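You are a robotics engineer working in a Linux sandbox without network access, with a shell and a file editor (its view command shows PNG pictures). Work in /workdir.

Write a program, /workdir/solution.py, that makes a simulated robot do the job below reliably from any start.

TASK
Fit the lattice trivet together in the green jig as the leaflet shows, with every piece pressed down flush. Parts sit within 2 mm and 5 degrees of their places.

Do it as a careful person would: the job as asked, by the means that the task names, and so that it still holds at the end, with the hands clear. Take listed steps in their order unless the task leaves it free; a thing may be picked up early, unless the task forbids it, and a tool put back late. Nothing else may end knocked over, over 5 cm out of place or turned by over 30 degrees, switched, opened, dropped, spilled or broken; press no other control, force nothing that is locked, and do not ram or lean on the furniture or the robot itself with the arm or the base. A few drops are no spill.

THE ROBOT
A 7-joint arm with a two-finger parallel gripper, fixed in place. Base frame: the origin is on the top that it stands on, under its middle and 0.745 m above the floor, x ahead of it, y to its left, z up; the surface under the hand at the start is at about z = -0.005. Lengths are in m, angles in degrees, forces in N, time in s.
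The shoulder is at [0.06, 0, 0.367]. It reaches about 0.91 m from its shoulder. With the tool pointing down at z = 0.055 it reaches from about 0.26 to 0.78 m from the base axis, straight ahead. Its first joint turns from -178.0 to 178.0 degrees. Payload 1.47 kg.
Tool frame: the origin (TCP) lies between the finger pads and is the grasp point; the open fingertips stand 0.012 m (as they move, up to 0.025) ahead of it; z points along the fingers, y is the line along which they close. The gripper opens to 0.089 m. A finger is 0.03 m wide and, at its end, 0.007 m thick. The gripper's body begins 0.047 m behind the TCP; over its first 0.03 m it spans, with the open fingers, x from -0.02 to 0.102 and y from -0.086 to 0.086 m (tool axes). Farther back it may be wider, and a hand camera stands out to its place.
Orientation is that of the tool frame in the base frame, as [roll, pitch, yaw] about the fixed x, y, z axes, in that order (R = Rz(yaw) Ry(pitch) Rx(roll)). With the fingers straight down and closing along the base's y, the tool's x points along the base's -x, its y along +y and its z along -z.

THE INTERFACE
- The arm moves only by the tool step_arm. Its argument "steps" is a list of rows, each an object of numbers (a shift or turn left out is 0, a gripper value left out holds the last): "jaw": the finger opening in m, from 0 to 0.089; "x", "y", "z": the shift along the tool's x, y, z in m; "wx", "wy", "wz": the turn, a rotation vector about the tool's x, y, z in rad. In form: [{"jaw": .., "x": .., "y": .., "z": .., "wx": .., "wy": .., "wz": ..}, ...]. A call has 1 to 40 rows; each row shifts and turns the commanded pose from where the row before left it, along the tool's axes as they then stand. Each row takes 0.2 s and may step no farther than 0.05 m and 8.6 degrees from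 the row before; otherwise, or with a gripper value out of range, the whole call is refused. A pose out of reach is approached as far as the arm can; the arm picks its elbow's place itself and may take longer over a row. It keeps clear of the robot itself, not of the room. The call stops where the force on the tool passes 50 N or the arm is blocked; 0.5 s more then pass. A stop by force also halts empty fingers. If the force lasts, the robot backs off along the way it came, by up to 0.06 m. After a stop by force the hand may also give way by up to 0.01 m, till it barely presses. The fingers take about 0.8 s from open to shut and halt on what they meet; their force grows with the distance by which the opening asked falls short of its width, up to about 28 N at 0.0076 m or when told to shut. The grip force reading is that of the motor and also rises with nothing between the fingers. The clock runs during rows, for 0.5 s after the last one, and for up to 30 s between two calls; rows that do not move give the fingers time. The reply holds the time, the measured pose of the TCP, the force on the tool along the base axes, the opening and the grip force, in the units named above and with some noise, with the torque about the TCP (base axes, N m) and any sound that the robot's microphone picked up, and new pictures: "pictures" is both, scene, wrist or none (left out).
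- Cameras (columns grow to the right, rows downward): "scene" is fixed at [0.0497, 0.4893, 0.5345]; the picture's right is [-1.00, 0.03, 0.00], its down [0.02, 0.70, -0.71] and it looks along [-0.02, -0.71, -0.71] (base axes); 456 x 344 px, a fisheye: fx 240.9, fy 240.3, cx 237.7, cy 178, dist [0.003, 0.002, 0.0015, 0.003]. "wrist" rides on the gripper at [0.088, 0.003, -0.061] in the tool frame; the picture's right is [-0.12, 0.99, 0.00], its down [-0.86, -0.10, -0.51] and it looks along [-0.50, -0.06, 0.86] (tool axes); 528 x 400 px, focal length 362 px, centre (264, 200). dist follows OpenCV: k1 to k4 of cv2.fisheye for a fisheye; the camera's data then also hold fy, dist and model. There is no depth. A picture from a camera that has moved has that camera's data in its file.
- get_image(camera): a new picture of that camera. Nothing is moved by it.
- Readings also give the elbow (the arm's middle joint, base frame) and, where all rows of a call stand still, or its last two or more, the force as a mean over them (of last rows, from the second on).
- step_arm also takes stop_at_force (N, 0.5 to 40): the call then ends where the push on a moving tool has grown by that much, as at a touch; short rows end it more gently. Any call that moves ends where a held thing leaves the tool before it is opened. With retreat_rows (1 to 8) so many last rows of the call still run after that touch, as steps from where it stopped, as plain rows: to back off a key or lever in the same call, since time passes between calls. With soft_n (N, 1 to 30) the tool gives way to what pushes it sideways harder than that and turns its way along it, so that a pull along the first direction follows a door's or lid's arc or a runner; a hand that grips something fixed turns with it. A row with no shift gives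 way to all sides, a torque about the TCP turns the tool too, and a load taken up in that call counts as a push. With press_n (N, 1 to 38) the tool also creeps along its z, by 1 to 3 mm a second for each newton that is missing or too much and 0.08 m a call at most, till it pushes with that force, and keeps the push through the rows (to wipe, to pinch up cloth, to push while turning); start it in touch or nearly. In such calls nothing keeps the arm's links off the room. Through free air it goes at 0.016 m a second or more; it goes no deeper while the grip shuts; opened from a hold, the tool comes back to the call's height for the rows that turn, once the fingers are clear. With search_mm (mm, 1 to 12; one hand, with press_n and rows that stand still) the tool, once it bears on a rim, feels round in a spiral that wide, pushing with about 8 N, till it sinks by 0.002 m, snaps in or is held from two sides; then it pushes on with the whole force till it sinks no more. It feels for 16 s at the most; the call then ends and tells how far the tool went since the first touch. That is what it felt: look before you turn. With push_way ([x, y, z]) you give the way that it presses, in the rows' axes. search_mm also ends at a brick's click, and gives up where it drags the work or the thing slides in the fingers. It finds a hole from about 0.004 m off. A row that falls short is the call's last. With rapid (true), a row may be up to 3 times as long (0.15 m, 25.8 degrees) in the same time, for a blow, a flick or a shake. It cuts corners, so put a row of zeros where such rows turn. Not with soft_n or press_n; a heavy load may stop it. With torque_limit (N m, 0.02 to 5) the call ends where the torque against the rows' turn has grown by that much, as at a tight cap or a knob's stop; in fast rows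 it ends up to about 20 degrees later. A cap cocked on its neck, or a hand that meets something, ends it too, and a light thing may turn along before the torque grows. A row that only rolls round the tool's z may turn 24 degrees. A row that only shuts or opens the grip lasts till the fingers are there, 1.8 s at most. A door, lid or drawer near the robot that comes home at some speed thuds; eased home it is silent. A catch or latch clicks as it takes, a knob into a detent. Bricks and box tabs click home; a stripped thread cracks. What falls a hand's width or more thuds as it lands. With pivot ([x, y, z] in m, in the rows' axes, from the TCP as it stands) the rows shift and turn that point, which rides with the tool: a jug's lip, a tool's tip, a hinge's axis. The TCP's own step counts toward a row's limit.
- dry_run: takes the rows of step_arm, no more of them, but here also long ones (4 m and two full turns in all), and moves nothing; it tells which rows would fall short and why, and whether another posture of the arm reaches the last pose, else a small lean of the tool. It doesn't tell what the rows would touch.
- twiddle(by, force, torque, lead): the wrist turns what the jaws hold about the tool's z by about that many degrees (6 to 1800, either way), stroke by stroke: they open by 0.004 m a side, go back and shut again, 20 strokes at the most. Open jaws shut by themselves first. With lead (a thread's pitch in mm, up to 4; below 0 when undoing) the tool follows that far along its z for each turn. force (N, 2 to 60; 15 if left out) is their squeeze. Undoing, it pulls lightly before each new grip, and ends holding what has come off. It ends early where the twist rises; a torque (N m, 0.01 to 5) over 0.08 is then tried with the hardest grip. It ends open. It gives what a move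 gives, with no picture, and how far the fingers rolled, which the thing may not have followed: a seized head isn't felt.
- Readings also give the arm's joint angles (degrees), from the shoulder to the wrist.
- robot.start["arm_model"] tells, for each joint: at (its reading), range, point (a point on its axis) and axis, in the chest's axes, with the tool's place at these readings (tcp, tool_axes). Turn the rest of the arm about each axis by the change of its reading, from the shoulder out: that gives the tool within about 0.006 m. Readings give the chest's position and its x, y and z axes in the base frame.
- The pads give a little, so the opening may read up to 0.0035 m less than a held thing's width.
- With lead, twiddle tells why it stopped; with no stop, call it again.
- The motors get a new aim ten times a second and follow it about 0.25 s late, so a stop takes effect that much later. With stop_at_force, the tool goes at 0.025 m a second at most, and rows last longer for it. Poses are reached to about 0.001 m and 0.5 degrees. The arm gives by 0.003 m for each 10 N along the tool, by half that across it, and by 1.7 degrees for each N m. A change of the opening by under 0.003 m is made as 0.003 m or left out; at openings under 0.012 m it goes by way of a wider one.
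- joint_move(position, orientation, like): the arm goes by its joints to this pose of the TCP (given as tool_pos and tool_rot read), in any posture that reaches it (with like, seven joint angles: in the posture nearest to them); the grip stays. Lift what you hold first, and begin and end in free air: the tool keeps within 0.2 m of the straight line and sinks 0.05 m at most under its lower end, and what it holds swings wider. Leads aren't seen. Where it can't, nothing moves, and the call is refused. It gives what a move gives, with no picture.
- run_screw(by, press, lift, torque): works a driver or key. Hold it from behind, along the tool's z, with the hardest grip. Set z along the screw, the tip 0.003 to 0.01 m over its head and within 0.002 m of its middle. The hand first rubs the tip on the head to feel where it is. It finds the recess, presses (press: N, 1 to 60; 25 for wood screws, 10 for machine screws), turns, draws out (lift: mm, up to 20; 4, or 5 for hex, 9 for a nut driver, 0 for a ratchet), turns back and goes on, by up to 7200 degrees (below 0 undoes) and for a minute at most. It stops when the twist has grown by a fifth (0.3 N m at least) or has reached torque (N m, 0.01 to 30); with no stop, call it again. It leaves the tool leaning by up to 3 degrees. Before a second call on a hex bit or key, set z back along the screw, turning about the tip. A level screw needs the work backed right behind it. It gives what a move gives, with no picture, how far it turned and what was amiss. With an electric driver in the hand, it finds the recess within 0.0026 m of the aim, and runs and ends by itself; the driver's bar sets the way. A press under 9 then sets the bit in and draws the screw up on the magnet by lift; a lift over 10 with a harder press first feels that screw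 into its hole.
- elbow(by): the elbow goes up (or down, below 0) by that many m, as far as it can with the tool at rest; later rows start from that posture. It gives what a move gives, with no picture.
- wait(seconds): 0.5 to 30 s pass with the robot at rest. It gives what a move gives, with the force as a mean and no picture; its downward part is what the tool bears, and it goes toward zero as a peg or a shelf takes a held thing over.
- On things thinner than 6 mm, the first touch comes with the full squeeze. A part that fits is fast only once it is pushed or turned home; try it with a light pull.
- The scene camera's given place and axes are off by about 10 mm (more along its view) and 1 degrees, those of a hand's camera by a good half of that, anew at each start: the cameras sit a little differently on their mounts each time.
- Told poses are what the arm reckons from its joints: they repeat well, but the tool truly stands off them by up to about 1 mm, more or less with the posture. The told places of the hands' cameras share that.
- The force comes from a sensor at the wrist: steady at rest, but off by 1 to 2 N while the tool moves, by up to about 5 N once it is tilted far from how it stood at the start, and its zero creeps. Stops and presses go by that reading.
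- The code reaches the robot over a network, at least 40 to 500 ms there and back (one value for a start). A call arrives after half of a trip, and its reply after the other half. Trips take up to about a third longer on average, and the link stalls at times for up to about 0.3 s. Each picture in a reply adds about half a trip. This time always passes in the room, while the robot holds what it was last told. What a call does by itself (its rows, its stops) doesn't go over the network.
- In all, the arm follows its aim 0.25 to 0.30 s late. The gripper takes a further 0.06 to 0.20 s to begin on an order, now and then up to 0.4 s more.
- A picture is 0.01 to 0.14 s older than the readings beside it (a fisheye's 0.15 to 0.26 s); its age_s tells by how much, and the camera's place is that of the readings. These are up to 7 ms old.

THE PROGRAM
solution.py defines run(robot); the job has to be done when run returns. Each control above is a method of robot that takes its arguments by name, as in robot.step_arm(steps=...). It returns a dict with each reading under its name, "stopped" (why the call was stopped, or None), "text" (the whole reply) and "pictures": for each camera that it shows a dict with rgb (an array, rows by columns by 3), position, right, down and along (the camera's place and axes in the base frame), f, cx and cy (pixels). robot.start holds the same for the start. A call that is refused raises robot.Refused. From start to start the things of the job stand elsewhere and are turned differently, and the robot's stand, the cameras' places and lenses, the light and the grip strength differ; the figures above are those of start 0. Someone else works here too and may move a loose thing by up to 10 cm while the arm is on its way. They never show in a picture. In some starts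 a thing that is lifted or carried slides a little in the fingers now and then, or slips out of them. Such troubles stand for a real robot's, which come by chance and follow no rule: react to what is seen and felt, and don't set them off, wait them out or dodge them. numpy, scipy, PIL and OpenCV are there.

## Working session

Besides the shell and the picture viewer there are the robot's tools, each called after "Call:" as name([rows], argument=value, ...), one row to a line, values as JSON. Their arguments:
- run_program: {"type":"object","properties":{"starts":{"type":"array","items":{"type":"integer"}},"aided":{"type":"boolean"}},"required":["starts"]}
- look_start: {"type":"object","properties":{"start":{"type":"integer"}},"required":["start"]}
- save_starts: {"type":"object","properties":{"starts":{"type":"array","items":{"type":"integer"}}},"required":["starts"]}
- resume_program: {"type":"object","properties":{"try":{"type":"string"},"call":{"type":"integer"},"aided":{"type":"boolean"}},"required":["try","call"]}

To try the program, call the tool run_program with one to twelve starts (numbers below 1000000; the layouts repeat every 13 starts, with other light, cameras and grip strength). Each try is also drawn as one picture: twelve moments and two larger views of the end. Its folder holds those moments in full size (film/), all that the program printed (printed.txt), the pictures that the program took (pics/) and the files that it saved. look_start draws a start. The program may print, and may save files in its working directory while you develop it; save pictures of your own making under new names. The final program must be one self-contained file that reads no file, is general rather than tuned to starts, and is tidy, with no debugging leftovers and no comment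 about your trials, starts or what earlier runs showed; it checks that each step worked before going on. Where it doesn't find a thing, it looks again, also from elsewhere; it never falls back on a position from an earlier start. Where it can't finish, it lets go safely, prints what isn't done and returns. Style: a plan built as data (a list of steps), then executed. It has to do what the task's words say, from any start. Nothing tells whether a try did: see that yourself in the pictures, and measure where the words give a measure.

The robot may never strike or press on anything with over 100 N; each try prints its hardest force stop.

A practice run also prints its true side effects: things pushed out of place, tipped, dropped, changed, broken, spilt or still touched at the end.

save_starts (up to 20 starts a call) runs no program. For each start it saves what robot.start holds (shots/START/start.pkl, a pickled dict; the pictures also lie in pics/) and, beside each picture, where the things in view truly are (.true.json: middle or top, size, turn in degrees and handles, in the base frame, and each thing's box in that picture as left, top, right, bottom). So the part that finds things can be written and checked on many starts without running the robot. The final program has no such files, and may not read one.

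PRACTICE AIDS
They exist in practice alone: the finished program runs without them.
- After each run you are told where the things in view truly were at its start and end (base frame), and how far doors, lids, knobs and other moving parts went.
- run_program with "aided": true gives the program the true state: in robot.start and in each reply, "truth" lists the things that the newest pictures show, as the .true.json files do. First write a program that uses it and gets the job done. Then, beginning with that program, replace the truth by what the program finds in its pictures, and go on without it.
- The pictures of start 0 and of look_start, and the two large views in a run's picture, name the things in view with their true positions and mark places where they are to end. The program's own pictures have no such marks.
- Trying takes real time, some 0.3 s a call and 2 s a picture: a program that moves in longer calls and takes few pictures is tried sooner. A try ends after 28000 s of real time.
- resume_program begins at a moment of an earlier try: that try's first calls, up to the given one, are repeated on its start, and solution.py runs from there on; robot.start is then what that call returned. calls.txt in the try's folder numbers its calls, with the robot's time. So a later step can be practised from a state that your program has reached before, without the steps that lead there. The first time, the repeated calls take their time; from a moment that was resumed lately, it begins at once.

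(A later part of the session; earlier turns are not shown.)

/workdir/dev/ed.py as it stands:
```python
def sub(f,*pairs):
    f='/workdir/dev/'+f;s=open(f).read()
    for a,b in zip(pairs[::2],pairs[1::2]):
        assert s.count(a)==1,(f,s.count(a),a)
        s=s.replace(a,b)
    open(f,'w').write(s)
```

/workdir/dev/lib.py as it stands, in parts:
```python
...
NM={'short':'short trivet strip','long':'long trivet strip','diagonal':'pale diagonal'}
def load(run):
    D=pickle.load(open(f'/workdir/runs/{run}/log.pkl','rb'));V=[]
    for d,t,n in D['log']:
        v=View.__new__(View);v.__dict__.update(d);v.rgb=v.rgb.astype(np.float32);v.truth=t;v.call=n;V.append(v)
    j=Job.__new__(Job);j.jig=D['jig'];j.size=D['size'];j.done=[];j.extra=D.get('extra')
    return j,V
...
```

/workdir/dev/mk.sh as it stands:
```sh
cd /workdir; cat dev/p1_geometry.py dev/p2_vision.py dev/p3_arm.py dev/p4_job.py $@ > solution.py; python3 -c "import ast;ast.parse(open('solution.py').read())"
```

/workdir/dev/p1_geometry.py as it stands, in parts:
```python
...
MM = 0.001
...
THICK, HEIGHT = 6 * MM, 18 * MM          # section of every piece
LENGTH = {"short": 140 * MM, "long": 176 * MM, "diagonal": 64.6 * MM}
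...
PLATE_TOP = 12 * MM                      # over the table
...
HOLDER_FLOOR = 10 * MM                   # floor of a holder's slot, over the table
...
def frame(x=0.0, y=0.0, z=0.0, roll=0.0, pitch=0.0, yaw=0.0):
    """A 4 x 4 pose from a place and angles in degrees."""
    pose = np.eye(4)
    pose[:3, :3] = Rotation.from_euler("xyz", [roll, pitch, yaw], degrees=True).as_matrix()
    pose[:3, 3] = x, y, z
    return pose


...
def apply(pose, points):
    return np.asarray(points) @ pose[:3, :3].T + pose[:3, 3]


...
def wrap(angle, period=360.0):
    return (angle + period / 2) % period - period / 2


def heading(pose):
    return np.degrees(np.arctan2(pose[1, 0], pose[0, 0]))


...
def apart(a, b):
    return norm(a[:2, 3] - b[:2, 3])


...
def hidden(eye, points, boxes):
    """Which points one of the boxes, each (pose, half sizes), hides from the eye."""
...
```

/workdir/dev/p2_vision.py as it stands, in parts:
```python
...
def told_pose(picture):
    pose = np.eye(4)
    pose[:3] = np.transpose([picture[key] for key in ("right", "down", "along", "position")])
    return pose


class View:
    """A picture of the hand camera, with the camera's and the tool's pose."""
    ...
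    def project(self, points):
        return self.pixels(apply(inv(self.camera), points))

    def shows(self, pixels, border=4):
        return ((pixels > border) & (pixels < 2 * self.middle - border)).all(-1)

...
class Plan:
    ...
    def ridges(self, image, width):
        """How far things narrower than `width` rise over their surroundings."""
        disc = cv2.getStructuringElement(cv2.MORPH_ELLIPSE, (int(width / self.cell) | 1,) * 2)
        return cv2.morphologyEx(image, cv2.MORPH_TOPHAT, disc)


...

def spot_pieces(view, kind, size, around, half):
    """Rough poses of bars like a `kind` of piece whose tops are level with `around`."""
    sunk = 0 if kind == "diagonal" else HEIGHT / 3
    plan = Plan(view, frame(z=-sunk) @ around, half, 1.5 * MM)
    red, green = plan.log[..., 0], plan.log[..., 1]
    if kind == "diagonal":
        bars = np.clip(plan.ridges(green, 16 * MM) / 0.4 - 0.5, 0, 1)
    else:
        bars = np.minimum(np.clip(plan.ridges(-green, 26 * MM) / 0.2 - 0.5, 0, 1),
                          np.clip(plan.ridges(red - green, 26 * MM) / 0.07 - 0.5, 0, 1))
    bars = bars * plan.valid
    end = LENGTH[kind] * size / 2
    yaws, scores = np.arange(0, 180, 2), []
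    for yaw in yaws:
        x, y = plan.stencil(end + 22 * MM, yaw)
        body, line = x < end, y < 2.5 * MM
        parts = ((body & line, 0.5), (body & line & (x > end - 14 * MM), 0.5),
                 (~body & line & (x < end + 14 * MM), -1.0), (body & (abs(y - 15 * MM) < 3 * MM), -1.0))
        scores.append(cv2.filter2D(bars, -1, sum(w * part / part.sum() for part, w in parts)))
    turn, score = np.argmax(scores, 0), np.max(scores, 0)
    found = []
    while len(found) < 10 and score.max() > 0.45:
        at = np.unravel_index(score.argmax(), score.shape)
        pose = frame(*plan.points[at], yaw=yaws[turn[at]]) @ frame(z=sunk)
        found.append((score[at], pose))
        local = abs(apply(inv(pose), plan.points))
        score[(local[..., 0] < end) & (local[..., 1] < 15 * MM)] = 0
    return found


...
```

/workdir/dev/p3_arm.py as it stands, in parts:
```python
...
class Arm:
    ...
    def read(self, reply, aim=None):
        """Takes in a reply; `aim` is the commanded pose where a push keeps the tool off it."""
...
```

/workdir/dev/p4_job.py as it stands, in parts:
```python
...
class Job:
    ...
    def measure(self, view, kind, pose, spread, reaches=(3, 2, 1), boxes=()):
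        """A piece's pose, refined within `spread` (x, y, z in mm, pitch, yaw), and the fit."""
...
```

View /tmp/m.png

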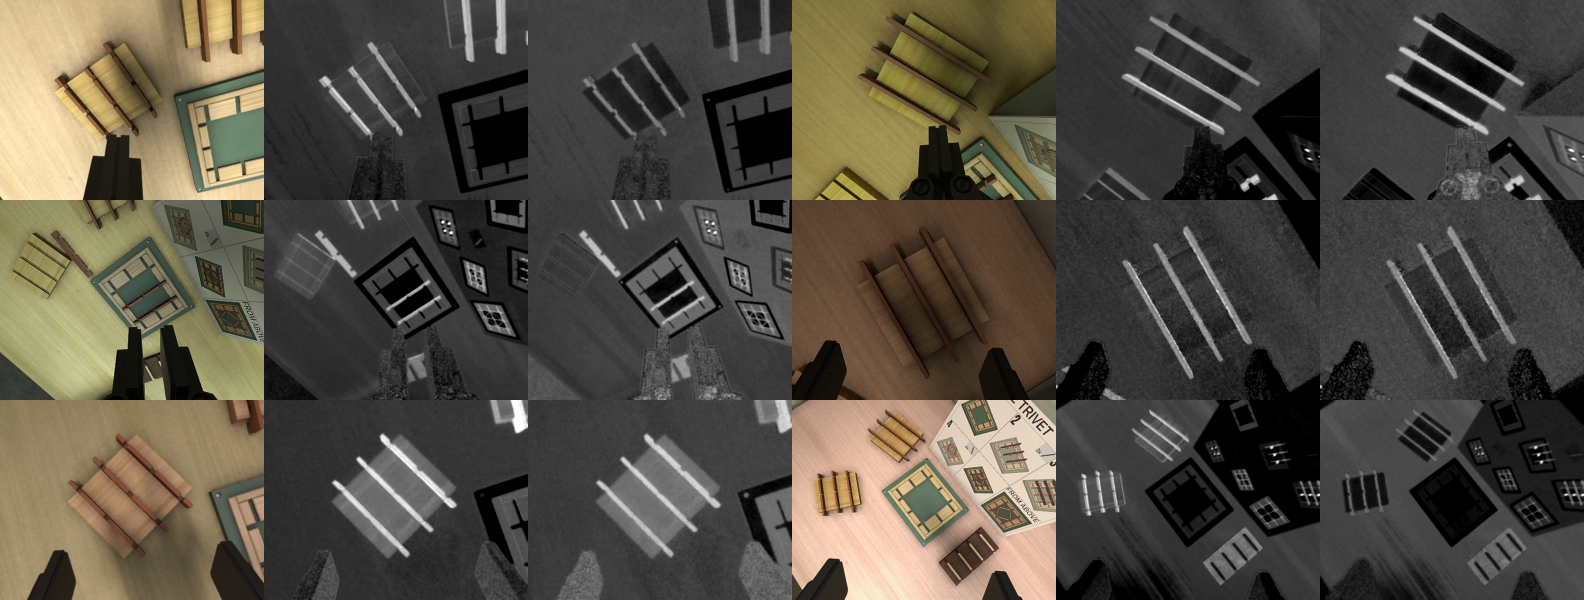

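```bash
cd /workdir && python3 - <<'E'
exec(open('/workdir/dev/ed.py').read())
sub('p2_vision.py','''    red, green = plan.log[..., 0], plan.log[..., 1]
    if kind == "diagonal":
        bars = np.clip(plan.ridges(green, 16 * MM) / 0.4 - 0.5, 0, 1)
    else:
        bars = np.minimum(np.clip(plan.ridges(-green, 26 * MM) / 0.2 - 0.5, 0, 1),
                          np.clip(plan.ridges(red - green, 26 * MM) / 0.07 - 0.5, 0, 1))
    bars = bars * plan.valid
''','''    bars = np.clip(plan.ridges(plan.log @ STANDS_OUT[kind], 28 * MM) - 0.4, 0, 1)
    bars = cv2.GaussianBlur(bars * plan.valid, (0, 0), 0.8)
''','''        body, line = x < end, y < 2.5 * MM
        parts = ((body & line, 0.5), (body & line & (x > end - 14 * MM), 0.5),
                 (~body & line & (x < end + 14 * MM), -1.0), (body & (abs(y - 15 * MM) < 3 * MM), -1.0))
''','''        body, line = x < end, np.exp(-(y / (3.5 * MM)) ** 2)
        tips = line * (abs(x - end) < 14 * MM)
        parts = ((body * line, 0.6), (body * tips, 0.6), (~body * tips, -0.6),
                 (body & (abs(y - 16 * MM) < 3 * MM), -1.0))
''','''def spot_pieces(''','''# Weights of the log colours in which a piece stands out: strips are red, diagonals bright.
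REDNESS, BRIGHTNESS = np.float32([7.0, -8.4, 1.4]), np.float32([0.0, 2.0, 0.0])
STANDS_OUT = {"short": REDNESS, "long": REDNESS, "diagonal": BRIGHTNESS}


def spot_pieces(''')
E
cat > dev/t6.py <<'E'
exec(open('/workdir/dev/lib.py').read())
C=pickle.load(open('data/cal.pkl','rb'))
def sets():
  for s in range(13):
    L=pickle.load(open(f'data/survey{s}.pkl','rb'))['log'];j=Job.__new__(Job);j.jig,j.size,me,_=C[s];j.done=[]
    for k,kinds in ((0,list(NM)),(1,list(NM)),(9,['long','short']),(10,['short']),(11,['diagonal'])):
        r=L[k];p=r['pictures']['wrist'];v=View(p,r['width'],inv(frame(*r['tool_pos'],*r['tool_rot']))@told_pose(p),me);v.truth=r['truth']
        for kind in kinds: yield (s,k),j,v,kind
R={}
for tag,j,v,kind in sets():
    level=j.jig[2,3]+(HOLDER_FLOOR+HEIGHT-PLATE_TOP)*j.size
    c=v.camera[:3,3]+v.camera[:3,2]*(level-v.camera[2,3])/v.camera[2,2]
    tr=[frame(*t['centre'][:2],level,yaw=t['yaw']) for t in v.truth if t['name']==NM[kind]];hit=set();far=tag[1]<2
    for sc,p in spot_pieces(v,kind,j.size,frame(*c),0.4 if far else .22):
        q,f=j.measure(v,kind,p,(3,2,.3,0,2),(4,2,1))
        d=[apart(t,q) for t in tr]+[9];i=int(np.argmin(d));ok=d[i]<.03
        if ok: hit.add(i);e0=inv(tr[i])@p;e=inv(tr[i])@q;R.setdefault((kind,far,'true'),[]).append((sc,f.support,f.ends,abs(e0[0,3])*1e3,abs(e0[1,3])*1e3,abs(e[0,3])*1e3,abs(e[1,3])*1e3,abs(wrap(heading(e),180))))
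        else: R.setdefault((kind,far,'false'),[]).append((sc,f.support,f.ends))
        if not ok and sc>.7 and f.support>.6: print('FALSE',tag,kind,sc,f.support,f.ends,apply(inv(j.jig),q[:3,3]))
    for i,t in enumerate(tr):
        P=apply(t,[[x*LENGTH[kind]*.55,0,0] for x in (-1,0,1)])
        if i not in hit and v.shows(v.project(P)).all() and not hidden(v.camera[:3,3],P,v.fingers).any(): print('MISS',tag,kind)
for k in sorted(R):
    a=np.array(R[k]);print(k,len(a),'\n   min',a.min(0),'\n   med',np.median(a,0),'\n   max',a.max(0))
E
time OMP_NUM_THREADS=1 python3 dev/t6.py
```

```text
FALSE (0, 0) short 0.7849138 0.7410714285714286 0.125 [ 0.22 -0.1   0.02]
FALSE (0, 0) short 0.76332974 0.7321428571428571 0.125 [ 0.21 -0.06  0.02]
FALSE (0, 0) diagonal 0.9121047 0.6842105263157895 0.75 [-0.22 -0.27  0.02]
FALSE (0, 9) short 0.7728278 0.6607142857142857 0.03125 [ 0.22 -0.1   0.02]
FALSE (0, 9) short 0.7517158 0.75 0.125 [ 0.24 -0.01  0.02]
FALSE (0, 9) short 0.71624595 0.7410714285714286 0.09375 [ 0.21 -0.06  0.02]
FALSE (0, 10) short 0.871815 0.7410714285714286 0.125 [ 0.24 -0.01  0.02]
FALSE (1, 0) short 0.75518626 0.7321428571428571 0.09375 [ 0.29 -0.01  0.02]
FALSE (1, 0) diagonal 0.973064 0.7761194029850746 0.6 [-0.26 -0.33  0.02]
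FALSE (1, 0) diagonal 0.89456135 0.7105263157894737 0.75 [-0.24 -0.3   0.02]
FALSE (1, 1) diagonal 0.86614865 0.7368421052631579 0.5625 [-0.25 -0.34  0.02]
FALSE (1, 1) diagonal 0.86030555 0.631578947368421 0.625 [-0.23 -0.31  0.02]
FALSE (1, 9) short 0.7403607 0.75 0.125 [ 0.29 -0.01  0.02]
FALSE (2, 0) short 0.780048 0.7589285714285714 0.15625 [ 0.22 -0.11  0.02]
FALSE (2, 0) short 0.73499787 0.7053571428571429 0.0625 [ 0.2  -0.07  0.02]
FALSE (2, 1) short 0.7020153 0.7469879518072289 0.13636363636363635 [ 0.22 -0.11  0.02]
FALSE (2, 9) short 0.755706 0.7142857142857143 0.125 [ 0.18 -0.03  0.02]
FALSE (3, 0) short 0.8038396 0.7589285714285714 0.15625 [ 0.22 -0.11  0.02]
FALSE (3, 0) short 0.78162354 0.7410714285714286 0.125 [ 0.24 -0.06  0.02]
FALSE (3, 0) short 0.73777574 0.7410714285714286 0.125 [ 0.24 -0.02  0.02]
FALSE (3, 1) short 0.79390013 0.7767857142857143 0.21875 [ 0.21 -0.11  0.02]
FALSE (3, 1) short 0.7712449 0.75 0.875 [ 0.05 -0.34  0.02]
FALSE (3, 1) diagonal 0.91095877 0.8289473684210527 0.5625 [-0.34 -0.33  0.02]
FALSE (3, 9) short 0.7794184 0.7321428571428571 0.125 [ 0.21 -0.11  0.02]
FALSE (3, 9) short 0.7263212 0.75 0.125 [ 0.2  -0.02  0.02]
FALSE (3, 9) short 0.7169218 0.7053571428571429 0.125 [ 0.21 -0.06  0.02]
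FALSE (4, 0) diagonal 0.76415336 0.618421052631579 0.4375 [-0.19 -0.27  0.02]
FALSE (4, 1) diagonal 0.7130189 0.7105263157894737 0.6875 [-0.2  -0.31  0.02]
FALSE (4, 9) short 0.70847964 0.75 0.125 [ 0.26 -0.02  0.02]
FALSE (4, 9) short 0.7049424 0.6517857142857143 0.125 [ 0.24 -0.11  0.02]
FALSE (6, 0) diagonal 0.83604556 0.6578947368421053 0.5 [-0.14 -0.3   0.02]
FALSE (6, 1) diagonal 0.9661896 0.8289473684210527 0.75 [-0.33 -0.28  0.02]
FALSE (6, 1) diagonal 0.9016277 0.6578947368421053 0.8125 [-0.31 -0.26  0.02]
FALSE (6, 9) short 0.7751936 0.6875 0.125 [ 0.31 -0.16  0.02]
FALSE (6, 9) short 0.7015173 0.7232142857142857 0.15625 [ 0.31 -0.12  0.02]
FALSE (6, 10) short 0.7553728 0.7866666666666666 0.058823529411764705 [ 0.28 -0.07  0.02]
FALSE (7, 0) long 0.70089626 0.7741935483870968 0.5 [0.19 0.27 0.01]
FALSE (7, 0) diagonal 0.7387914 0.6447368421052632 0.625 [-0.23 -0.3   0.01]
FALSE (7, 1) diagonal 0.7352104 0.6447368421052632 0.5625 [-0.24 -0.3   0.01]
FALSE (7, 1) diagonal 0.7339329 0.6842105263157895 0.75 [-0.28 -0.31  0.01]
FALSE (7, 9) short 0.7620999 0.7232142857142857 0.125 [ 0.19 -0.09  0.01]
FALSE (7, 9) short 0.71578884 0.75 0.125 [ 0.22 -0.02  0.01]
FALSE (8, 1) diagonal 0.8914651 0.6842105263157895 0.6875 [-0.29 -0.32  0.02]
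FALSE (8, 9) short 0.75477684 0.7410714285714286 0.125 [ 0.22 -0.07  0.02]
FALSE (8, 9) short 0.71880573 0.7410714285714286 0.125 [0.28 0.   0.02]
FALSE (9, 0) short 0.70222145 0.6428571428571429 0.15625 [ 0.21 -0.09  0.02]
FALSE (9, 0) long 0.70878905 0.8 1.0 [0.25 0.25 0.02]
FALSE (9, 0) long 0.70292085 0.717741935483871 0.5 [0.24 0.21 0.02]
FALSE (9, 1) diagonal 0.81563896 0.7368421052631579 0.6875 [-0.31 -0.33  0.02]
FALSE (9, 9) short 0.7448337 0.75 0.125 [ 0.26 -0.01  0.02]
FALSE (9, 9) short 0.7198658 0.6517857142857143 0.125 [ 0.21 -0.08  0.02]
FALSE (10, 1) diagonal 0.9879998 0.7105263157894737 0.8125 [-0.33 -0.28  0.02]
FALSE (10, 9) short 0.7061481 0.7410714285714286 0.125 [ 0.25 -0.    0.02]
FALSE (11, 0) short 0.721306 0.75 0.125 [ 0.24 -0.11  0.02]
FALSE (11, 0) short 0.70752144 0.7410714285714286 0.125 [ 0.23 -0.07  0.02]
FALSE (11, 1) short 0.8698534 0.7575757575757576 0.21428571428571427 [ 0.23 -0.11  0.02]
FALSE (12, 0) diagonal 0.71848035 0.6818181818181818 0.5454545454545454 [-0.24 -0.3   0.02]
FALSE (12, 1) short 0.88529587 0.7524752475247525 0.14285714285714285 [ 0.24 -0.08  0.02]
FALSE (12, 9) short 0.71909267 0.6428571428571429 0.125 [ 0.24 -0.08  0.02]
FALSE (12, 10) short 0.8607078 0.7934782608695652 0.17391304347826086 [0.26 0.01 0.02]
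('diagonal', False, 'false') 9 
   min [0.45 0.11 0.06] 
   med [0.49 0.33 0.42] 
   max [0.56 0.43 0.62]
('diagonal', False, 'true') 52 
   min [0.78 1.   1.   0.02 0.01 0.01 0.01 0.02] 
   med [0.89 1.   1.   0.52 0.67 0.28 0.51 0.36] 
   max [0.93 1.   1.   1.72 1.93 1.7  1.2  0.78]
('diagonal', True, 'false') 216 
   min [0.48 0.04 0.  ] 
   med [0.69 0.43 0.5 ] 
   max [1.07 0.83 1.  ]
('diagonal', True, 'true') 41 
   min [0.46 0.14 0.47 0.1  0.01 0.04 0.06 0.01] 
   med [0.87 1.   1.   1.18 0.74 1.05 0.78 0.39] 
   max [ 0.96  1.    1.   20.27 22.69 20.74 21.19 58.51]
('long', False, 'false') 9 
   min [0.45 0.13 0.  ] 
   med [0.47 0.22 0.5 ] 
   max [0.54 0.95 1.  ]
('long', False, 'true') 40 
   min [0.46 0.15 0.38 0.07 0.03 0.02 0.02 0.01] 
   med [0.89 0.96 1.   0.78 0.46 0.2  0.36 0.23] 
   max [ 0.98  1.    1.    6.47 19.76  6.74 18.75 53.42]
('long', True, 'false') 215 
   min [0.45 0.15 0.  ] 
   med [0.53 0.45 0.5 ] 
   max [0.78 0.96 1.  ]
('long', True, 'true') 40 
   min [0.49 0.57 0.   0.04 0.06 0.   0.   0.01] 
   med [0.84 0.96 1.   1.18 0.72 0.66 0.71 0.29] 
   max [ 1.    1.    1.   17.68  4.47 17.74  4.18  1.48]
('short', False, 'false') 78 
   min [0.45 0.05 0.  ] 
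   med [0.63 0.66 0.12] 
   max [0.87 0.81 1.  ]
('short', False, 'true') 42 
   min [0.58 0.39 0.4  0.02 0.03 0.01 0.08 0.  ] 
   med [0.86 0.94 0.81 0.66 0.56 0.41 0.49 0.22] 
   max [ 0.98  1.    1.    6.45 22.98  5.16 23.27 21.34]
('short', True, 'false') 218 
   min [0.45 0.04 0.  ] 
   med [0.58 0.49 0.25] 
   max [0.91 0.82 0.88]
('short', True, 'true') 39 
   min [0.55 0.61 0.16 0.12 0.02 0.03 0.05 0.03] 
   med [0.89 0.93 0.84 1.11 0.79 0.67 0.5  0.26] 
   max [ 1.07  1.    1.   18.6   5.75 20.97  4.37  0.98]
real	2m12.423s
user	2m1.906s
sys	0m10.273s
```

```bash
cd /workdir; ls dev runs | head -80; cat dev/mk.sh; cat dev/p1_geometry.py
```

```text
dev:
base.py
coarse.py
ed.py
f1.py
geo.py
harness.py
lay.py
lib.py
mk.sh
mont.py
old
p1_geometry.py
p2_vision.py
p3_arm.py
p4_job.py
r1.py
show.py
t1.py
t2.py
t3.py
t4.py
t5.py
t6.py
x1.py
x2.py
x3.py
x4.py

runs:
002_start0
003_start0
005_start0
006_start1
006_start10
006_start11
006_start12
006_start2
006_start3
006_start4
006_start5
006_start6
006_start7
006_start8
006_start9
007_start10
007_start11
007_start12
007_start2
007_start9
008_start0
009_start0
010_start0
011_start0
011_start2
012_start0
012_start2
012_start5
013_start2
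014_start2
015_start2
016_start2
017_start2
018_start0
018_start1
018_start2
018_start3
018_start4
018_start5
cd /workdir; cat dev/p1_geometry.py dev/p2_vision.py dev/p3_arm.py dev/p4_job.py $@ > solution.py; python3 -c "import ast;ast.parse(open('solution.py').read())"
from dataclasses import dataclass
from itertools import product

import cv2
import numpy as np
from numpy.linalg import inv, norm
from scipy.ndimage import gaussian_filter1d
from scipy.optimize import least_squares
from scipy.spatial.transform import Rotation

MM = 0.001

# The kit at size 1; its true size is measured on the jig.
PITCH = 52 * MM                          # between neighbouring strips
THICK, HEIGHT = 6 * MM, 18 * MM          # section of every piece
LENGTH = {"short": 140 * MM, "long": 176 * MM, "diagonal": 64.6 * MM}
SLOT = 3.4 * MM                          # half the width of a slot in the jig
NOTCH = 4.2 * MM                         # half the mouth of a notch
BEVEL = 0.8 * MM                         # round the top of a diagonal
INNER = (88.4 * MM, 70.4 * MM)           # half sizes of the jig's pale frame ...
OUTER = (98.4 * MM, 80.4 * MM)
PLATE = (114 * MM, 96 * MM)              # ... and of its green plate
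PLATE_TOP = 12 * MM                      # over the table
SHOULDER = 4.5 * MM                      # foot of the blocks' chamfer, over the plate
HOLDER_FLOOR = 10 * MM                   # floor of a holder's slot, over the table

# The robot.
SHOULDER_AT = np.array([0.06, 0.0, 0.367])
WRIST = (76 * MM, 247 * MM)              # the wrist centre, beside and behind the TCP ...
SPAN = 0.64                              # ... and how far it may be from the shoulder
GIVE = 0.55 * MM                         # how far the tool lags its aim for each newton
TIP = 24.5 * MM                          # nearly shut fingertips, ahead of the TCP
FINGER = 15 * MM                         # half the width of a finger
DOWN = np.diag([1.0, -1.0, -1.0, 1.0])   # fingers down, hand camera toward +x


# ---------------------------------------------------------------- geometry

def frame(x=0.0, y=0.0, z=0.0, roll=0.0, pitch=0.0, yaw=0.0):
    """A 4 x 4 pose from a place and angles in degrees."""
    pose = np.eye(4)
    pose[:3, :3] = Rotation.from_euler("xyz", [roll, pitch, yaw], degrees=True).as_matrix()
    pose[:3, 3] = x, y, z
    return pose


def angles(pose):
    return Rotation.from_matrix(pose[:3, :3]).as_euler("xyz", degrees=True)


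def apply(pose, points):
    return np.asarray(points) @ pose[:3, :3].T + pose[:3, 3]


def scaled(size):
    return np.diag([size, size, size, 1.0])


def wrap(angle, period=360.0):
    return (angle + period / 2) % period - period / 2


def heading(pose):
    return np.degrees(np.arctan2(pose[1, 0], pose[0, 0]))


def bearing(pose):
    """The direction from the arm's first axis to a pose."""
    x, y, _ = pose[:3, 3] - SHOULDER_AT
    return np.degrees(np.arctan2(y, x))


def radius(pose):
    return norm((pose[:3, 3] - SHOULDER_AT)[:2])


def apart(a, b):
    return norm(a[:2, 3] - b[:2, 3])


def outward(pose):
    """The pose, or its half turn, whose x points away from the robot."""
    return pose if abs(wrap(heading(pose) - bearing(pose))) <= 90 else pose @ frame(yaw=180)


def in_reach(tool):
    x, y, z = apply(inv(tool), SHOULDER_AT)
    return np.hypot(np.hypot(x, y) - WRIST[0], z + WRIST[1]) < SPAN


def hidden(eye, points, boxes):
    """Which points one of the boxes, each (pose, half sizes), hides from the eye."""
    result = np.zeros(len(points), bool)
    for pose, half in boxes:
        start = apply(inv(pose), eye)
        ray = apply(inv(pose), points) - start + 1e-12
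        a, b = (-np.array(half) - start) / ray, (np.array(half) - start) / ray
        enter, leave = np.minimum(a, b).max(1), np.maximum(a, b).min(1)
        result |= (enter < leave) & (enter < 1) & (leave > 0)
    return result
```

```bash
cd /workdir; cat dev/p2_vision.py
```

```text
# ---------------------------------------------------------------- pictures

def told_pose(picture):
    pose = np.eye(4)
    pose[:3] = np.transpose([picture[key] for key in ("right", "down", "along", "position")])
    return pose


class View:
    """A picture of the hand camera, with the camera's and the tool's pose."""

    def __init__(self, picture, width, mount, mount_error):
        self.rgb = picture["rgb"].astype(np.float32)
        self.focal = picture["f"]
        self.middle = np.array([picture["cx"], picture["cy"]]) - 0.5
        self.told = told_pose(picture)
        self.camera = self.told @ mount_error
        self.tool = self.told @ inv(mount)
        self.fingers = [(self.tool @ frame(y=side * (width / 2 + 11 * MM), z=TIP - 38 * MM),
                         (FINGER + 2 * MM, 12.5 * MM, 40 * MM)) for side in (-1, 1)]

    def pixels(self, seen):
        """The pixels of points given in the camera's frame."""
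        return self.middle + self.focal * seen[..., :2] / np.maximum(seen[..., 2:], 1e-4)

    def project(self, points):
        return self.pixels(apply(inv(self.camera), points))

    def shows(self, pixels, border=4):
        return ((pixels > border) & (pixels < 2 * self.middle - border)).all(-1)

    def colours(self, pixels):
        """The colours at a two-dimensional array of pixels."""
        return cv2.remap(self.rgb, pixels.astype(np.float32), None, cv2.INTER_LINEAR,
                         borderMode=cv2.BORDER_REPLICATE)


class Plan:
    """A view redrawn as a map of a level plane round `centre`, in log colours."""

    def __init__(self, view, centre, half, cell):
        steps = np.arange(-half, half, cell)
        x, y = np.meshgrid(steps, steps)
        self.cell = cell
        self.points = np.stack([x, y, 0 * x], -1) + centre[:3, 3]
        pixels = view.project(self.points)
        behind = hidden(view.camera[:3, 3], self.points.reshape(-1, 3), view.fingers)
        self.valid = view.shows(pixels, 0) & ~behind.reshape(x.shape)
        self.log = np.log(cv2.GaussianBlur(view.colours(pixels), (0, 0), 0.7) + 8)

    def stencil(self, half, yaw):
        """The distances along and across a turned template, for each of its cells."""
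        steps = np.arange(-int(half / self.cell), int(half / self.cell) + 1) * self.cell
        u, v = np.meshgrid(steps, steps)
        c, s = np.cos(np.radians(yaw)), np.sin(np.radians(yaw))
        return abs(u * c + v * s), abs(v * c - u * s)

    def ridges(self, image, width):
        """How far things narrower than `width` rise over their surroundings."""
        disc = cv2.getStructuringElement(cv2.MORPH_ELLIPSE, (int(width / self.cell) | 1,) * 2)
        return cv2.morphologyEx(image, cv2.MORPH_TOPHAT, disc)


def spot_jig(view):
    """The best match for the green plate with its pale frame: (score, pose, size)."""
    plan = Plan(view, frame(*view.camera[:2, 3], PLATE_TOP), 0.56, 4 * MM)
    green = plan.log[..., 1] - plan.log[..., 0]
    green[~plan.valid] = np.median(green[plan.valid])
    best = (-1.0, None, None)
    for size, yaw in product((0.88, 0.94, 1.0, 1.06, 1.12), range(0, 180, 5)):
        x, y = plan.stencil(0.17 * size, yaw)
        field_, ring, plate, window = [(x < a * size) & (y < b * size) for a, b in (
            (PITCH + SLOT,) * 2, OUTER, PLATE, np.add(PLATE, 12 * MM))]
        window = window.astype(np.float32) / window.sum()
        pattern = field_ | plate & ~ring
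        share = (pattern * window).sum()
        spread = cv2.filter2D(green ** 2, -1, window) - cv2.filter2D(green, -1, window) ** 2
        score = cv2.filter2D(green, -1, (pattern - share) * window)
        score /= np.sqrt((spread + 1e-3) * share * (1 - share))
        at = np.unravel_index(score.argmax(), score.shape)
        if score[at] > best[0]:
            best = (score[at], frame(*plan.points[at], yaw=yaw) @ frame(z=-SHOULDER), size)
    return best


# Weights of the log colours in which a piece stands out: strips are red, diagonals bright.
REDNESS, BRIGHTNESS = np.float32([7.0, -8.4, 1.4]), np.float32([0.0, 2.0, 0.0])
STANDS_OUT = {"short": REDNESS, "long": REDNESS, "diagonal": BRIGHTNESS}


def spot_pieces(view, kind, size, around, half):
    """Rough poses of bars like a `kind` of piece whose tops are level with `around`."""
    sunk = 0 if kind == "diagonal" else HEIGHT / 3
    plan = Plan(view, frame(z=-sunk) @ around, half, 1.5 * MM)
    bars = np.clip(plan.ridges(plan.log @ STANDS_OUT[kind], 28 * MM) - 0.4, 0, 1)
    bars = cv2.GaussianBlur(bars * plan.valid, (0, 0), 0.8)
    end = LENGTH[kind] * size / 2
    yaws, scores = np.arange(0, 180, 2), []
    for yaw in yaws:
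        x, y = plan.stencil(end + 22 * MM, yaw)
        body, line = x < end, np.exp(-(y / (3.5 * MM)) ** 2)
        tips = line * (abs(x - end) < 14 * MM)
        parts = ((body * line, 0.6), (body * tips, 0.6), (~body * tips, -0.6),
                 (body & (abs(y - 16 * MM) < 3 * MM), -1.0))
        scores.append(cv2.filter2D(bars, -1, sum(w * part / part.sum() for part, w in parts)))
    turn, score = np.argmax(scores, 0), np.max(scores, 0)
    found = []
    while len(found) < 10 and score.max() > 0.45:
        at = np.unravel_index(score.argmax(), score.shape)
        pose = frame(*plan.points[at], yaw=yaws[turn[at]]) @ frame(z=sunk)
        found.append((score[at], pose))
        local = abs(apply(inv(pose), plan.points))
        score[(local[..., 0] < end) & (local[..., 1] < 15 * MM)] = 0
    return found


# ---------------------------------------------------------------- fitting outlines to edges

def outline(edges, z, spacing):
    """Points and outward normals along edges (from, to), mirrored into all four quadrants.

    The solid lies to the left of each edge."""
    points, normals = [], []
    for (a, b), flip in product(np.array(edges, float), product((1, -1), repeat=2)):
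        count = max(2, round(norm(b - a) / spacing))
        way = (b - a) / norm(b - a)
        for share in np.arange(1, count + 1) / (count + 1):
            points.append([*(a + share * (b - a)) * flip, z])
            normals.append([way[1] * flip[0], -way[0] * flip[1], 0.0])
    return np.array(points), np.array(normals)


def jig_outline():
    """Where the jig's pale wood borders on its green plate."""
    edges, near, far = [], PITCH - SLOT, PITCH + SLOT
    for order in (1, -1):
        (a, b), (c, d) = INNER[::order], OUTER[::order]
        side = [((c, 0), (c, d)), ((far, near), (far, SLOT)), ((far, b), (far, far)),
                ((far, SLOT), (a, SLOT)), ((a, near), (far, near)), ((a, far), (a, near))]
        edges += [(p[::order], q[::order])[::order] for p, q in side]
    return outline(edges, SHOULDER, 3.5 * MM)


def piece_outline(kind, notched):
    """The rim of a piece's top face; a piece's frame lies in the middle of that face."""
    end, side = LENGTH[kind] / 2, THICK / 2
    if kind == "diagonal":
        tip = [((end - a, a), (end - b, b)) for a, b in ((0, side / 2), (side / 2, side))]
        return outline(tip + [((end - side, side), (0, side))], -BEVEL, 2 * MM)
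    spans = [(NOTCH, PITCH - NOTCH), (PITCH + NOTCH, end)] if notched else [(0, end)]
    edges = []
    for a, b in spans:
        edges += [((b, -side / 3), (b, side)), ((b, side), (a, side))]
        edges += [((a, side), (a, -side / 3))] if a else []
    return outline(edges, 0, 3 * MM)


OUTLINE = {"jig": jig_outline(),
           **{kind: piece_outline(kind, kind == "short") for kind in LENGTH},
           **{"held " + kind: piece_outline(kind, False) for kind in LENGTH}}


@dataclass
class Marks:
    """The edge found in a picture near each visible point of an outline."""
    points: np.ndarray
    outward: np.ndarray
    pixels: np.ndarray
    across: np.ndarray
    found: np.ndarray

    def errors(self, view, seen):
        """The distance in pixels from each point, posed in the camera's frame, to its edge."""
        miss = ((view.pixels(apply(seen, self.points)) - self.pixels) * self.across).sum(1)
        return np.where(self.found, miss, 9.0)


def find_edges(view, kind, seen, reach, boxes):
    """Looks for an outline's edges up to `reach` from where the pose `seen` puts them."""
    points, outward = OUTLINE[kind]
    if kind.startswith("held"):
        # In free air the silhouette is clearest: the foot of every face that shows.
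        shown = ((inv(seen)[:3, 3] - points) * outward).sum(1, keepdims=True) > 0
        points = np.where(shown, points * [1, 1, -1] - [0, 0, HEIGHT], points)
    at = view.pixels(apply(seen, points))
    keep = view.shows(at) & ~hidden(view.camera[:3, 3], apply(view.camera @ seen, points),
                                    view.fingers + list(boxes))
    if kind == "jig":
        # Only where the foot of the chamfer is itself the border to the green.
        ray = points - inv(seen)[:3, 3]
        slope = (ray * outward).sum(1) / -ray[:, 2]
        keep &= (slope < 0.9) & (slope > (-0.08 if reach < 2 * MM else -1.0))
    points, outward, at = points[keep], outward[keep], at[keep]
    if not keep.any():
        return Marks(points, outward, at, at, keep[keep])
    along = view.pixels(apply(seen, points + MM * np.cross(outward, [0, 0, 1]))) - at
    along /= norm(along, axis=1, keepdims=True)
    across = along[:, ::-1] * [1, -1]
    span = ((view.pixels(apply(seen, points + reach * outward)) - at) * across).sum(1, keepdims=True)
    across, span = across * np.sign(span), np.clip(abs(span), 1.5, 40)
    steps = np.arange(-span.max() - 4, span.max() + 4, 0.5)
    line = at[:, None] + steps[:, None] * across[:, None]
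    profile = np.mean([view.colours(line + k * along[:, None]) for k in (-1, 0, 1)], 0)
    rise = gaussian_filter1d(profile, 1.4, axis=1, order=1)
    level = gaussian_filter1d(profile, 3, axis=1).mean(2) + 15
    strength = -rise[..., 0] if kind == "jig" else norm(rise, axis=2)
    peaks = (strength >= np.roll(strength, 1, 1)) & (strength > np.roll(strength, -1, 1))
    peaks = strength * (peaks & (abs(steps) < span) & (strength > 0.035 * level))
    # The innermost clear edge is the top's; side faces and shadows lie beyond it.
    clear = {"short": 0.25, "long": 0.25, "diagonal": 0.6}.get(kind, 1.0)
    best = (peaks >= clear * peaks.max(1, keepdims=True)).argmax(1)
    a, b, c = [strength[np.arange(len(at)), best + k] for k in (-1, 0, 1)]
    shift = steps[best] + 0.25 * (a - c) / np.minimum(a - 2 * b + c, -1e-6)
    return Marks(points, outward, at + shift[:, None] * across, across, peaks.any(1))


@dataclass
class Fit:
    values: np.ndarray      # the fitted numbers
    doubt: np.ndarray       # their standard deviations
    support: float          # the share of the visible outline that lies on edges
    ends: float             # the same for the edges that run across the thing's length
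    count: int              # how many points of the outline were visible


def fit_outlines(sights, poses, spread, reaches, boxes=()):
    """Fits numbers, expected within `spread` of zero, so that outlines lie on edges.

    `sights` lists (view, kind), and poses(numbers) gives the pose of each in its camera's frame."""
    spread = np.array(spread, float)
    x = np.zeros(len(spread))
    for reach in reaches:
        marks = [find_edges(view, kind, seen, reach * MM, boxes)
                 for (view, kind), seen in zip(sights, poses(x * spread))]
        soft = max(0.35, 0.4 * reach)

        def errors(x):
            return np.concatenate([m.errors(view, seen)
                                   for m, (view, _), seen in zip(marks, sights, poses(x * spread))])

        def cost(x):
            miss = errors(x) / soft
            return np.r_[np.sign(miss) * np.sqrt(np.log1p(miss ** 2)), x]

        result = least_squares(cost, x, max_nfev=12)
        x = result.x
    good = abs(errors(x)) < 1.0
    crosswise = np.concatenate([abs(m.outward[:, 0]) > 0.5 for m in marks])
    doubt = np.sqrt(np.diag(inv(result.jac.T @ result.jac))) * spread
    return Fit(x * spread, doubt, good.sum() / max(len(good), 1),
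               good[crosswise].sum() / max(crosswise.sum(), 1), len(good))


def calibrate(views, jig, size, mount_error, height_doubt=10 * MM):
    """Refines the jig's pose and size and the error of the camera's told place, all together."""
    def unpack(v):
        return jig @ frame(*v[:3], yaw=v[3]), size + v[4], mount_error @ frame(*v[5:11])

    def poses(v):
        pose, grown, error = unpack(v)
        return [inv(view.told @ error @ frame(*slack)) @ pose @ scaled(grown)
                for view, slack in zip(views, v[11:].reshape(-1, 6))]

    spread = [10 * MM, 10 * MM, height_doubt, 3, 0.05] + [6 * MM] * 3 + [0.6] * 3
    spread += ([0.25 * MM] * 3 + [0.04] * 3) * len(views)
    fit = fit_outlines([(view, "jig") for view in views], poses, spread, (7, 4, 1.9, 1))
    return (*unpack(fit.values), fit.support)
```

```bash
cd /workdir; cat dev/p3_arm.py; cat dev/harness.py; cat dev/lib.py; cat dev/ed.py
```

```text
# ---------------------------------------------------------------- the arm

class Setback(Exception):
    """A step didn't work; the message tells what was seen or felt."""


class Arm:
    """Moves the tool between poses of the base frame and keeps the newest readings."""

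    def __init__(self, robot):
        self.robot = robot
        self.read(robot.start)
        self.mount = inv(self.pose) @ told_pose(robot.start["pictures"]["wrist"])
        self.mount_error = np.eye(4)

    def read(self, reply, aim=None):
        """Takes in a reply; `aim` is the commanded pose where a push keeps the tool off it."""
        self.pose = frame(*reply["tool_pos"], *reply["tool_rot"])
        self.aim = self.pose if aim is None or reply["stopped"] else aim
        self.force = np.array(reply["ft_force"], float)
        self.width = reply["width"]
        self.joints = reply["joint angles"]
        self.stopped = reply["stopped"]

    def view(self):
        picture = self.robot.get_image(camera="wrist")["pictures"]["wrist"]
        return View(picture, self.width, self.mount, self.mount_error)

    def jaws(self, opening):
        self.read(self.robot.step_arm(steps=[{"jaw": float(opening)}]), self.aim)

    def rows(self, goals, stride):
        """Rows for step_arm that lead through the goals on straight lines."""
        rows, pose = [], self.aim
        for goal in goals:
            way = goal[:3, 3] - pose[:3, 3]
            turn = Rotation.from_matrix(pose[:3, :3].T @ goal[:3, :3]).as_rotvec()
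            count = int(max(norm(way) / stride, norm(turn) / min(0.14, 6 * stride))) + 1
            for done in range(count):
                axes = pose[:3, :3] @ Rotation.from_rotvec(turn * done / count).as_matrix()
                numbers = np.r_[axes.T @ way, turn] / count
                rows.append(dict(zip(("x", "y", "z", "wx", "wy", "wz"), numbers.tolist())))
            pose = goal
        return rows

    def move(self, *goals, stride=40 * MM, **options):
        """Goes through the goals and comes to rest; True unless the arm was stopped."""
        rows = self.rows(goals, stride) + [{}] * 3
        for first in range(0, len(rows), 40):
            self.read(self.robot.step_arm(steps=rows[first:first + 40], **options))
            if self.stopped:
                return False
        return True

    def go(self, *goals, **options):
        """A move that has to arrive."""
        if not self.move(*goals, **options):
            raise Setback(f"the arm stopped: {self.stopped}")
        if norm((self.pose - goals[-1])[:3, 3]) > 8 * MM:
            raise Setback("the arm fell short of its goal")

    def travel(self, goal, **options):
        """Goes up, across and down to the goal, keeping the camera off the robot's side."""
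        low, high = sorted((self.pose[2, 3], goal[2, 3]))
        level = min(high, low + 50 * MM)
        way = [frame(z=max(0.0, level - pose[2, 3])) @ pose for pose in (self.pose, goal)]
        swing = [wrap(heading(pose) - bearing(pose)) for pose in way]
        if abs(swing[0] - swing[1]) > 100:
            middle = frame(*(way[0] + way[1])[:3, 3] / 2)
            way.insert(1, middle @ frame(yaw=bearing(middle) + np.mean(swing)) @ DOWN)
        self.go(*way, goal, **options)

    def look(self, target, distance, swing=0, lean=10):
        """A view of the target from a distance; the tool leans more where it has to."""
        for lean in range(lean, 70, 5):
            tool = frame(yaw=bearing(target) + swing, pitch=-lean) @ DOWN
            camera = tool @ self.mount @ self.mount_error
            tool[:3, 3] = target[:3, 3] - apply(camera, [0, -0.1 * distance, distance])
            if in_reach(tool):
                break
        self.travel(tool)
        return self.view()

    def unwind(self):
        """Rises, and brings the last joint to mid-range and the elbow up."""
        self.move(frame(z=max(0.0, 0.33 - self.pose[2, 3])) @ self.pose)
        self.read(self.robot.step_arm(steps=[{"wz": float(np.radians(-self.joints[6]) / 10)}] * 10))
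        self.read(self.robot.elbow(by=0.2))

    def press(self, force):
        """Creeps along the fingers till they push with `force`, giving way sideways."""
        self.read(self.robot.step_arm(steps=[{}] * 8, press_n=force, soft_n=2))

    def lower(self, goal, force, step):
        """Sinks toward the goal and past it till it pushes with `force`: the height then left.

        The aim gives way to sideways forces, so that the push is straight."""
        free, give = self.force, np.zeros(3)
        height = self.aim[2, 3] - goal[2, 3]
        while self.force[2] - free[2] < force and self.pose[2, 3] > goal[2, 3] - 4 * MM:
            height -= step
            if self.force[2] - free[2] > 1.5:
                give += np.clip(0.2 * (self.force - free), -1, 1) * MM
            aim = frame(give[0], give[1], height) @ goal
            self.read(self.robot.step_arm(steps=self.rows([aim], 5 * MM)), aim)
            if self.stopped or self.pose[2, 3] - aim[2, 3] > 30 * MM:
                raise Setback(f"the arm didn't sink: {self.stopped}")
        return self.pose[2, 3] - goal[2, 3]




# ======== development harness ========
import sys,pickle,time,traceback
_run=run
NM={'short':'short trivet strip','long':'long trivet strip','diagonal':'pale diagonal'}
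class Spy:
    def __init__(s,r): s.r=r;s.start=r.start;s.Refused=r.Refused;s.last=r.start;s.truth=r.start.get('truth');s.n=0;s.clock=0
    def __getattr__(s,n):
        def f(**k):
            r=getattr(s.r,n)(**k);s.n+=1
            if 'clock' in r: s.clock=r['clock'];s.last=r
            if r.get('truth') is not None and n=='get_image': s.truth=r['truth']
            for l in r['text'].split('\n'):
                if any(w in l for w in ('sound','heard','click','thud','short','stopped')): print('   !!',s.n,l)
            return r
        return f
def run(robot):
    real=sys.stdout;sys.stdout=open('out.txt','w',buffering=1);np.set_printoptions(suppress=True,precision=2,linewidth=200)
    spy=Spy(robot);LOG=[];J=[]
    def hook(cls,name,after):
        g=getattr(cls,name,None)
        if g is None: return
        def f(self,*a,**k):
            r=g(self,*a,**k);after(self,r,*a,**k);return r
        setattr(cls,name,f)
    def tr(kind,pose):
        L=[t for t in spy.truth or [] if t['name']==NM[kind.split()[-1]]]
        if not L: return ''
        t=min(L,key=lambda t:norm(t['centre']-pose[:3,3]))
        return 'TRUE %s yaw %.0f tilt %s'%((apply(inv(pose),t['centre'])*1e3+[0,0,9*J[0].size]).round(1),wrap(t['yaw']-heading(pose),180),t.get('tilt'))
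    def onview(arm,v):
        v.n=len(LOG);d=dict(v.__dict__);d['rgb']=d['rgb'].astype(np.uint8);LOG.append((d,spy.truth,spy.n))
        print(' view',v.n,'call',spy.n,'t',spy.clock,arm.joints)
    hook(Arm,'view',onview)
    hook(Job,'__init__',lambda s,r,*a:J.append(s))
    hook(Job,'measure',lambda s,r,v,kind,*a,**k:print('  measure',sys._getframe(2).f_code.co_name,kind,r[1].values,'sup %.2f ends %.2f n %d'%(r[1].support,r[1].ends,r[1].count),tr(kind,r[0])))
    hook(Job,'sight_seat',lambda s,r,v,step,*a:print('  seat',(inv(s.seat(step))@r)[:3,3]*1e3,'%.2f'%heading(inv(s.seat(step))@r)))
    hook(Job,'grasp',lambda s,r,*a,**k:print('  hold',r[:3,3]*1e3,angles(r),'w',s.arm.width,spy.last['grip_force'],'call',spy.n))
    hook(Job,'measure_jig',lambda s,r,*a:print('  jig',r,None if s.jig is None else (s.jig[:3,3]*1e3,heading(s.jig)),s.size,s.arm.mount_error[:3,3]*1e3,angles(s.arm.mount_error)))
    hook(Arm,'lower',lambda s,r,goal,f,*a,**k:print('  lower',sys._getframe(2).f_code.co_name,f,'left %.1f'%(r*1e3),'off',frame(yaw=heading(goal))[:2,:2].T@(s.pose-goal)[:2,3]*1e3,'F',frame(yaw=heading(goal))[:3,:3].T@s.force,'T',frame(yaw=heading(goal))[:3,:3].T@spy.last['torque'],'call',spy.n))
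    hook(Job,'press_on',lambda s,r,spot,f,*a:print('  press',f,'%.1f'%(r*1e3),'call',spy.n))
    global calibrate,spot_jig
    c0,s0=calibrate,spot_jig
    def calibrate(*a):
        r=c0(*a);print('  cal',r[0][:3,3]*1e3,'%.4f sup %.2f'%(r[1],r[3]),r[2][:3,3]*1e3);return r
    def spot_jig(*a):
        r=s0(*a);print('  spot %.2f'%r[0],r[1][:3,3]*1e3);return r
    g=Job.carry_out
    def co(s,step): print('=====',step.name,'call',spy.n);return g(s,step)
    Job.carry_out=co
    try: _run(spy)
    except Exception: traceback.print_exc(file=sys.stdout)
    j=J[0]
    if j.jig is not None:
        for s in make_plan(): print('END',s.name,tr(s.kind,j.seat(s)))
    print('cpu',time.process_time())
    pickle.dump(dict(log=LOG,jig=j.jig,size=j.size,error=j.arm.mount_error),open('log.pkl','wb'))
    sys.stdout=real
    print(''.join(l for l in open('out.txt') if l[0] not in ' =Ec'))
for f in ('p1_geometry','p2_vision','p3_arm','p4_job'): exec(open(f'/workdir/dev/{f}.py').read())
import pickle,sys,glob,time
np.set_printoptions(suppress=True,precision=2,linewidth=200)
NM={'short':'short trivet strip','long':'long trivet strip','diagonal':'pale diagonal'}
def load(run):
    D=pickle.load(open(f'/workdir/runs/{run}/log.pkl','rb'));V=[]
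    for d,t,n in D['log']:
        v=View.__new__(View);v.__dict__.update(d);v.rgb=v.rgb.astype(np.float32);v.truth=t;v.call=n;V.append(v)
    j=Job.__new__(Job);j.jig=D['jig'];j.size=D['size'];j.done=[];j.extra=D.get('extra')
    return j,V
def draw(v,items=(),sc=2,crop=None,gamma=0.8):
    im=(np.clip(v.rgb/255,0,1)**gamma*255).astype(np.uint8)[...,::-1]
    im=cv2.resize(im,None,fx=sc,fy=sc,interpolation=cv2.INTER_CUBIC)
    for P,c in items:
        for p in (v.project(P) if P.shape[1]==3 else P): cv2.circle(im,tuple(np.round((p+.5)*sc-.5).astype(int).tolist()),1,c,-1)
    if crop: x,y,w,h=[int(k*sc) for k in crop];im=im[y:y+h,x:x+w]
    return np.ascontiguousarray(im)
def mont(ims,cols,out='/tmp/m.png',labels=None):
    h=max(i.shape[0] for i in ims);w=max(i.shape[1] for i in ims);M=np.zeros((-(-len(ims)//cols)*h,cols*w,3),np.uint8)
    for k,i in enumerate(ims):
        y,x=k//cols*h,k%cols*w;M[y:y+i.shape[0],x:x+i.shape[1]]=i
        if labels: cv2.putText(M,str(labels[k]),(x+3,y+14),0,0.5,(255,0,255),1)
    cv2.imwrite(out,M)
def sub(f,*pairs):
    f='/workdir/dev/'+f;s=open(f).read()
    for a,b in zip(pairs[::2],pairs[1::2]):
        assert s.count(a)==1,(f,s.count(a),a)
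        s=s.replace(a,b)
    open(f,'w').write(s)
```

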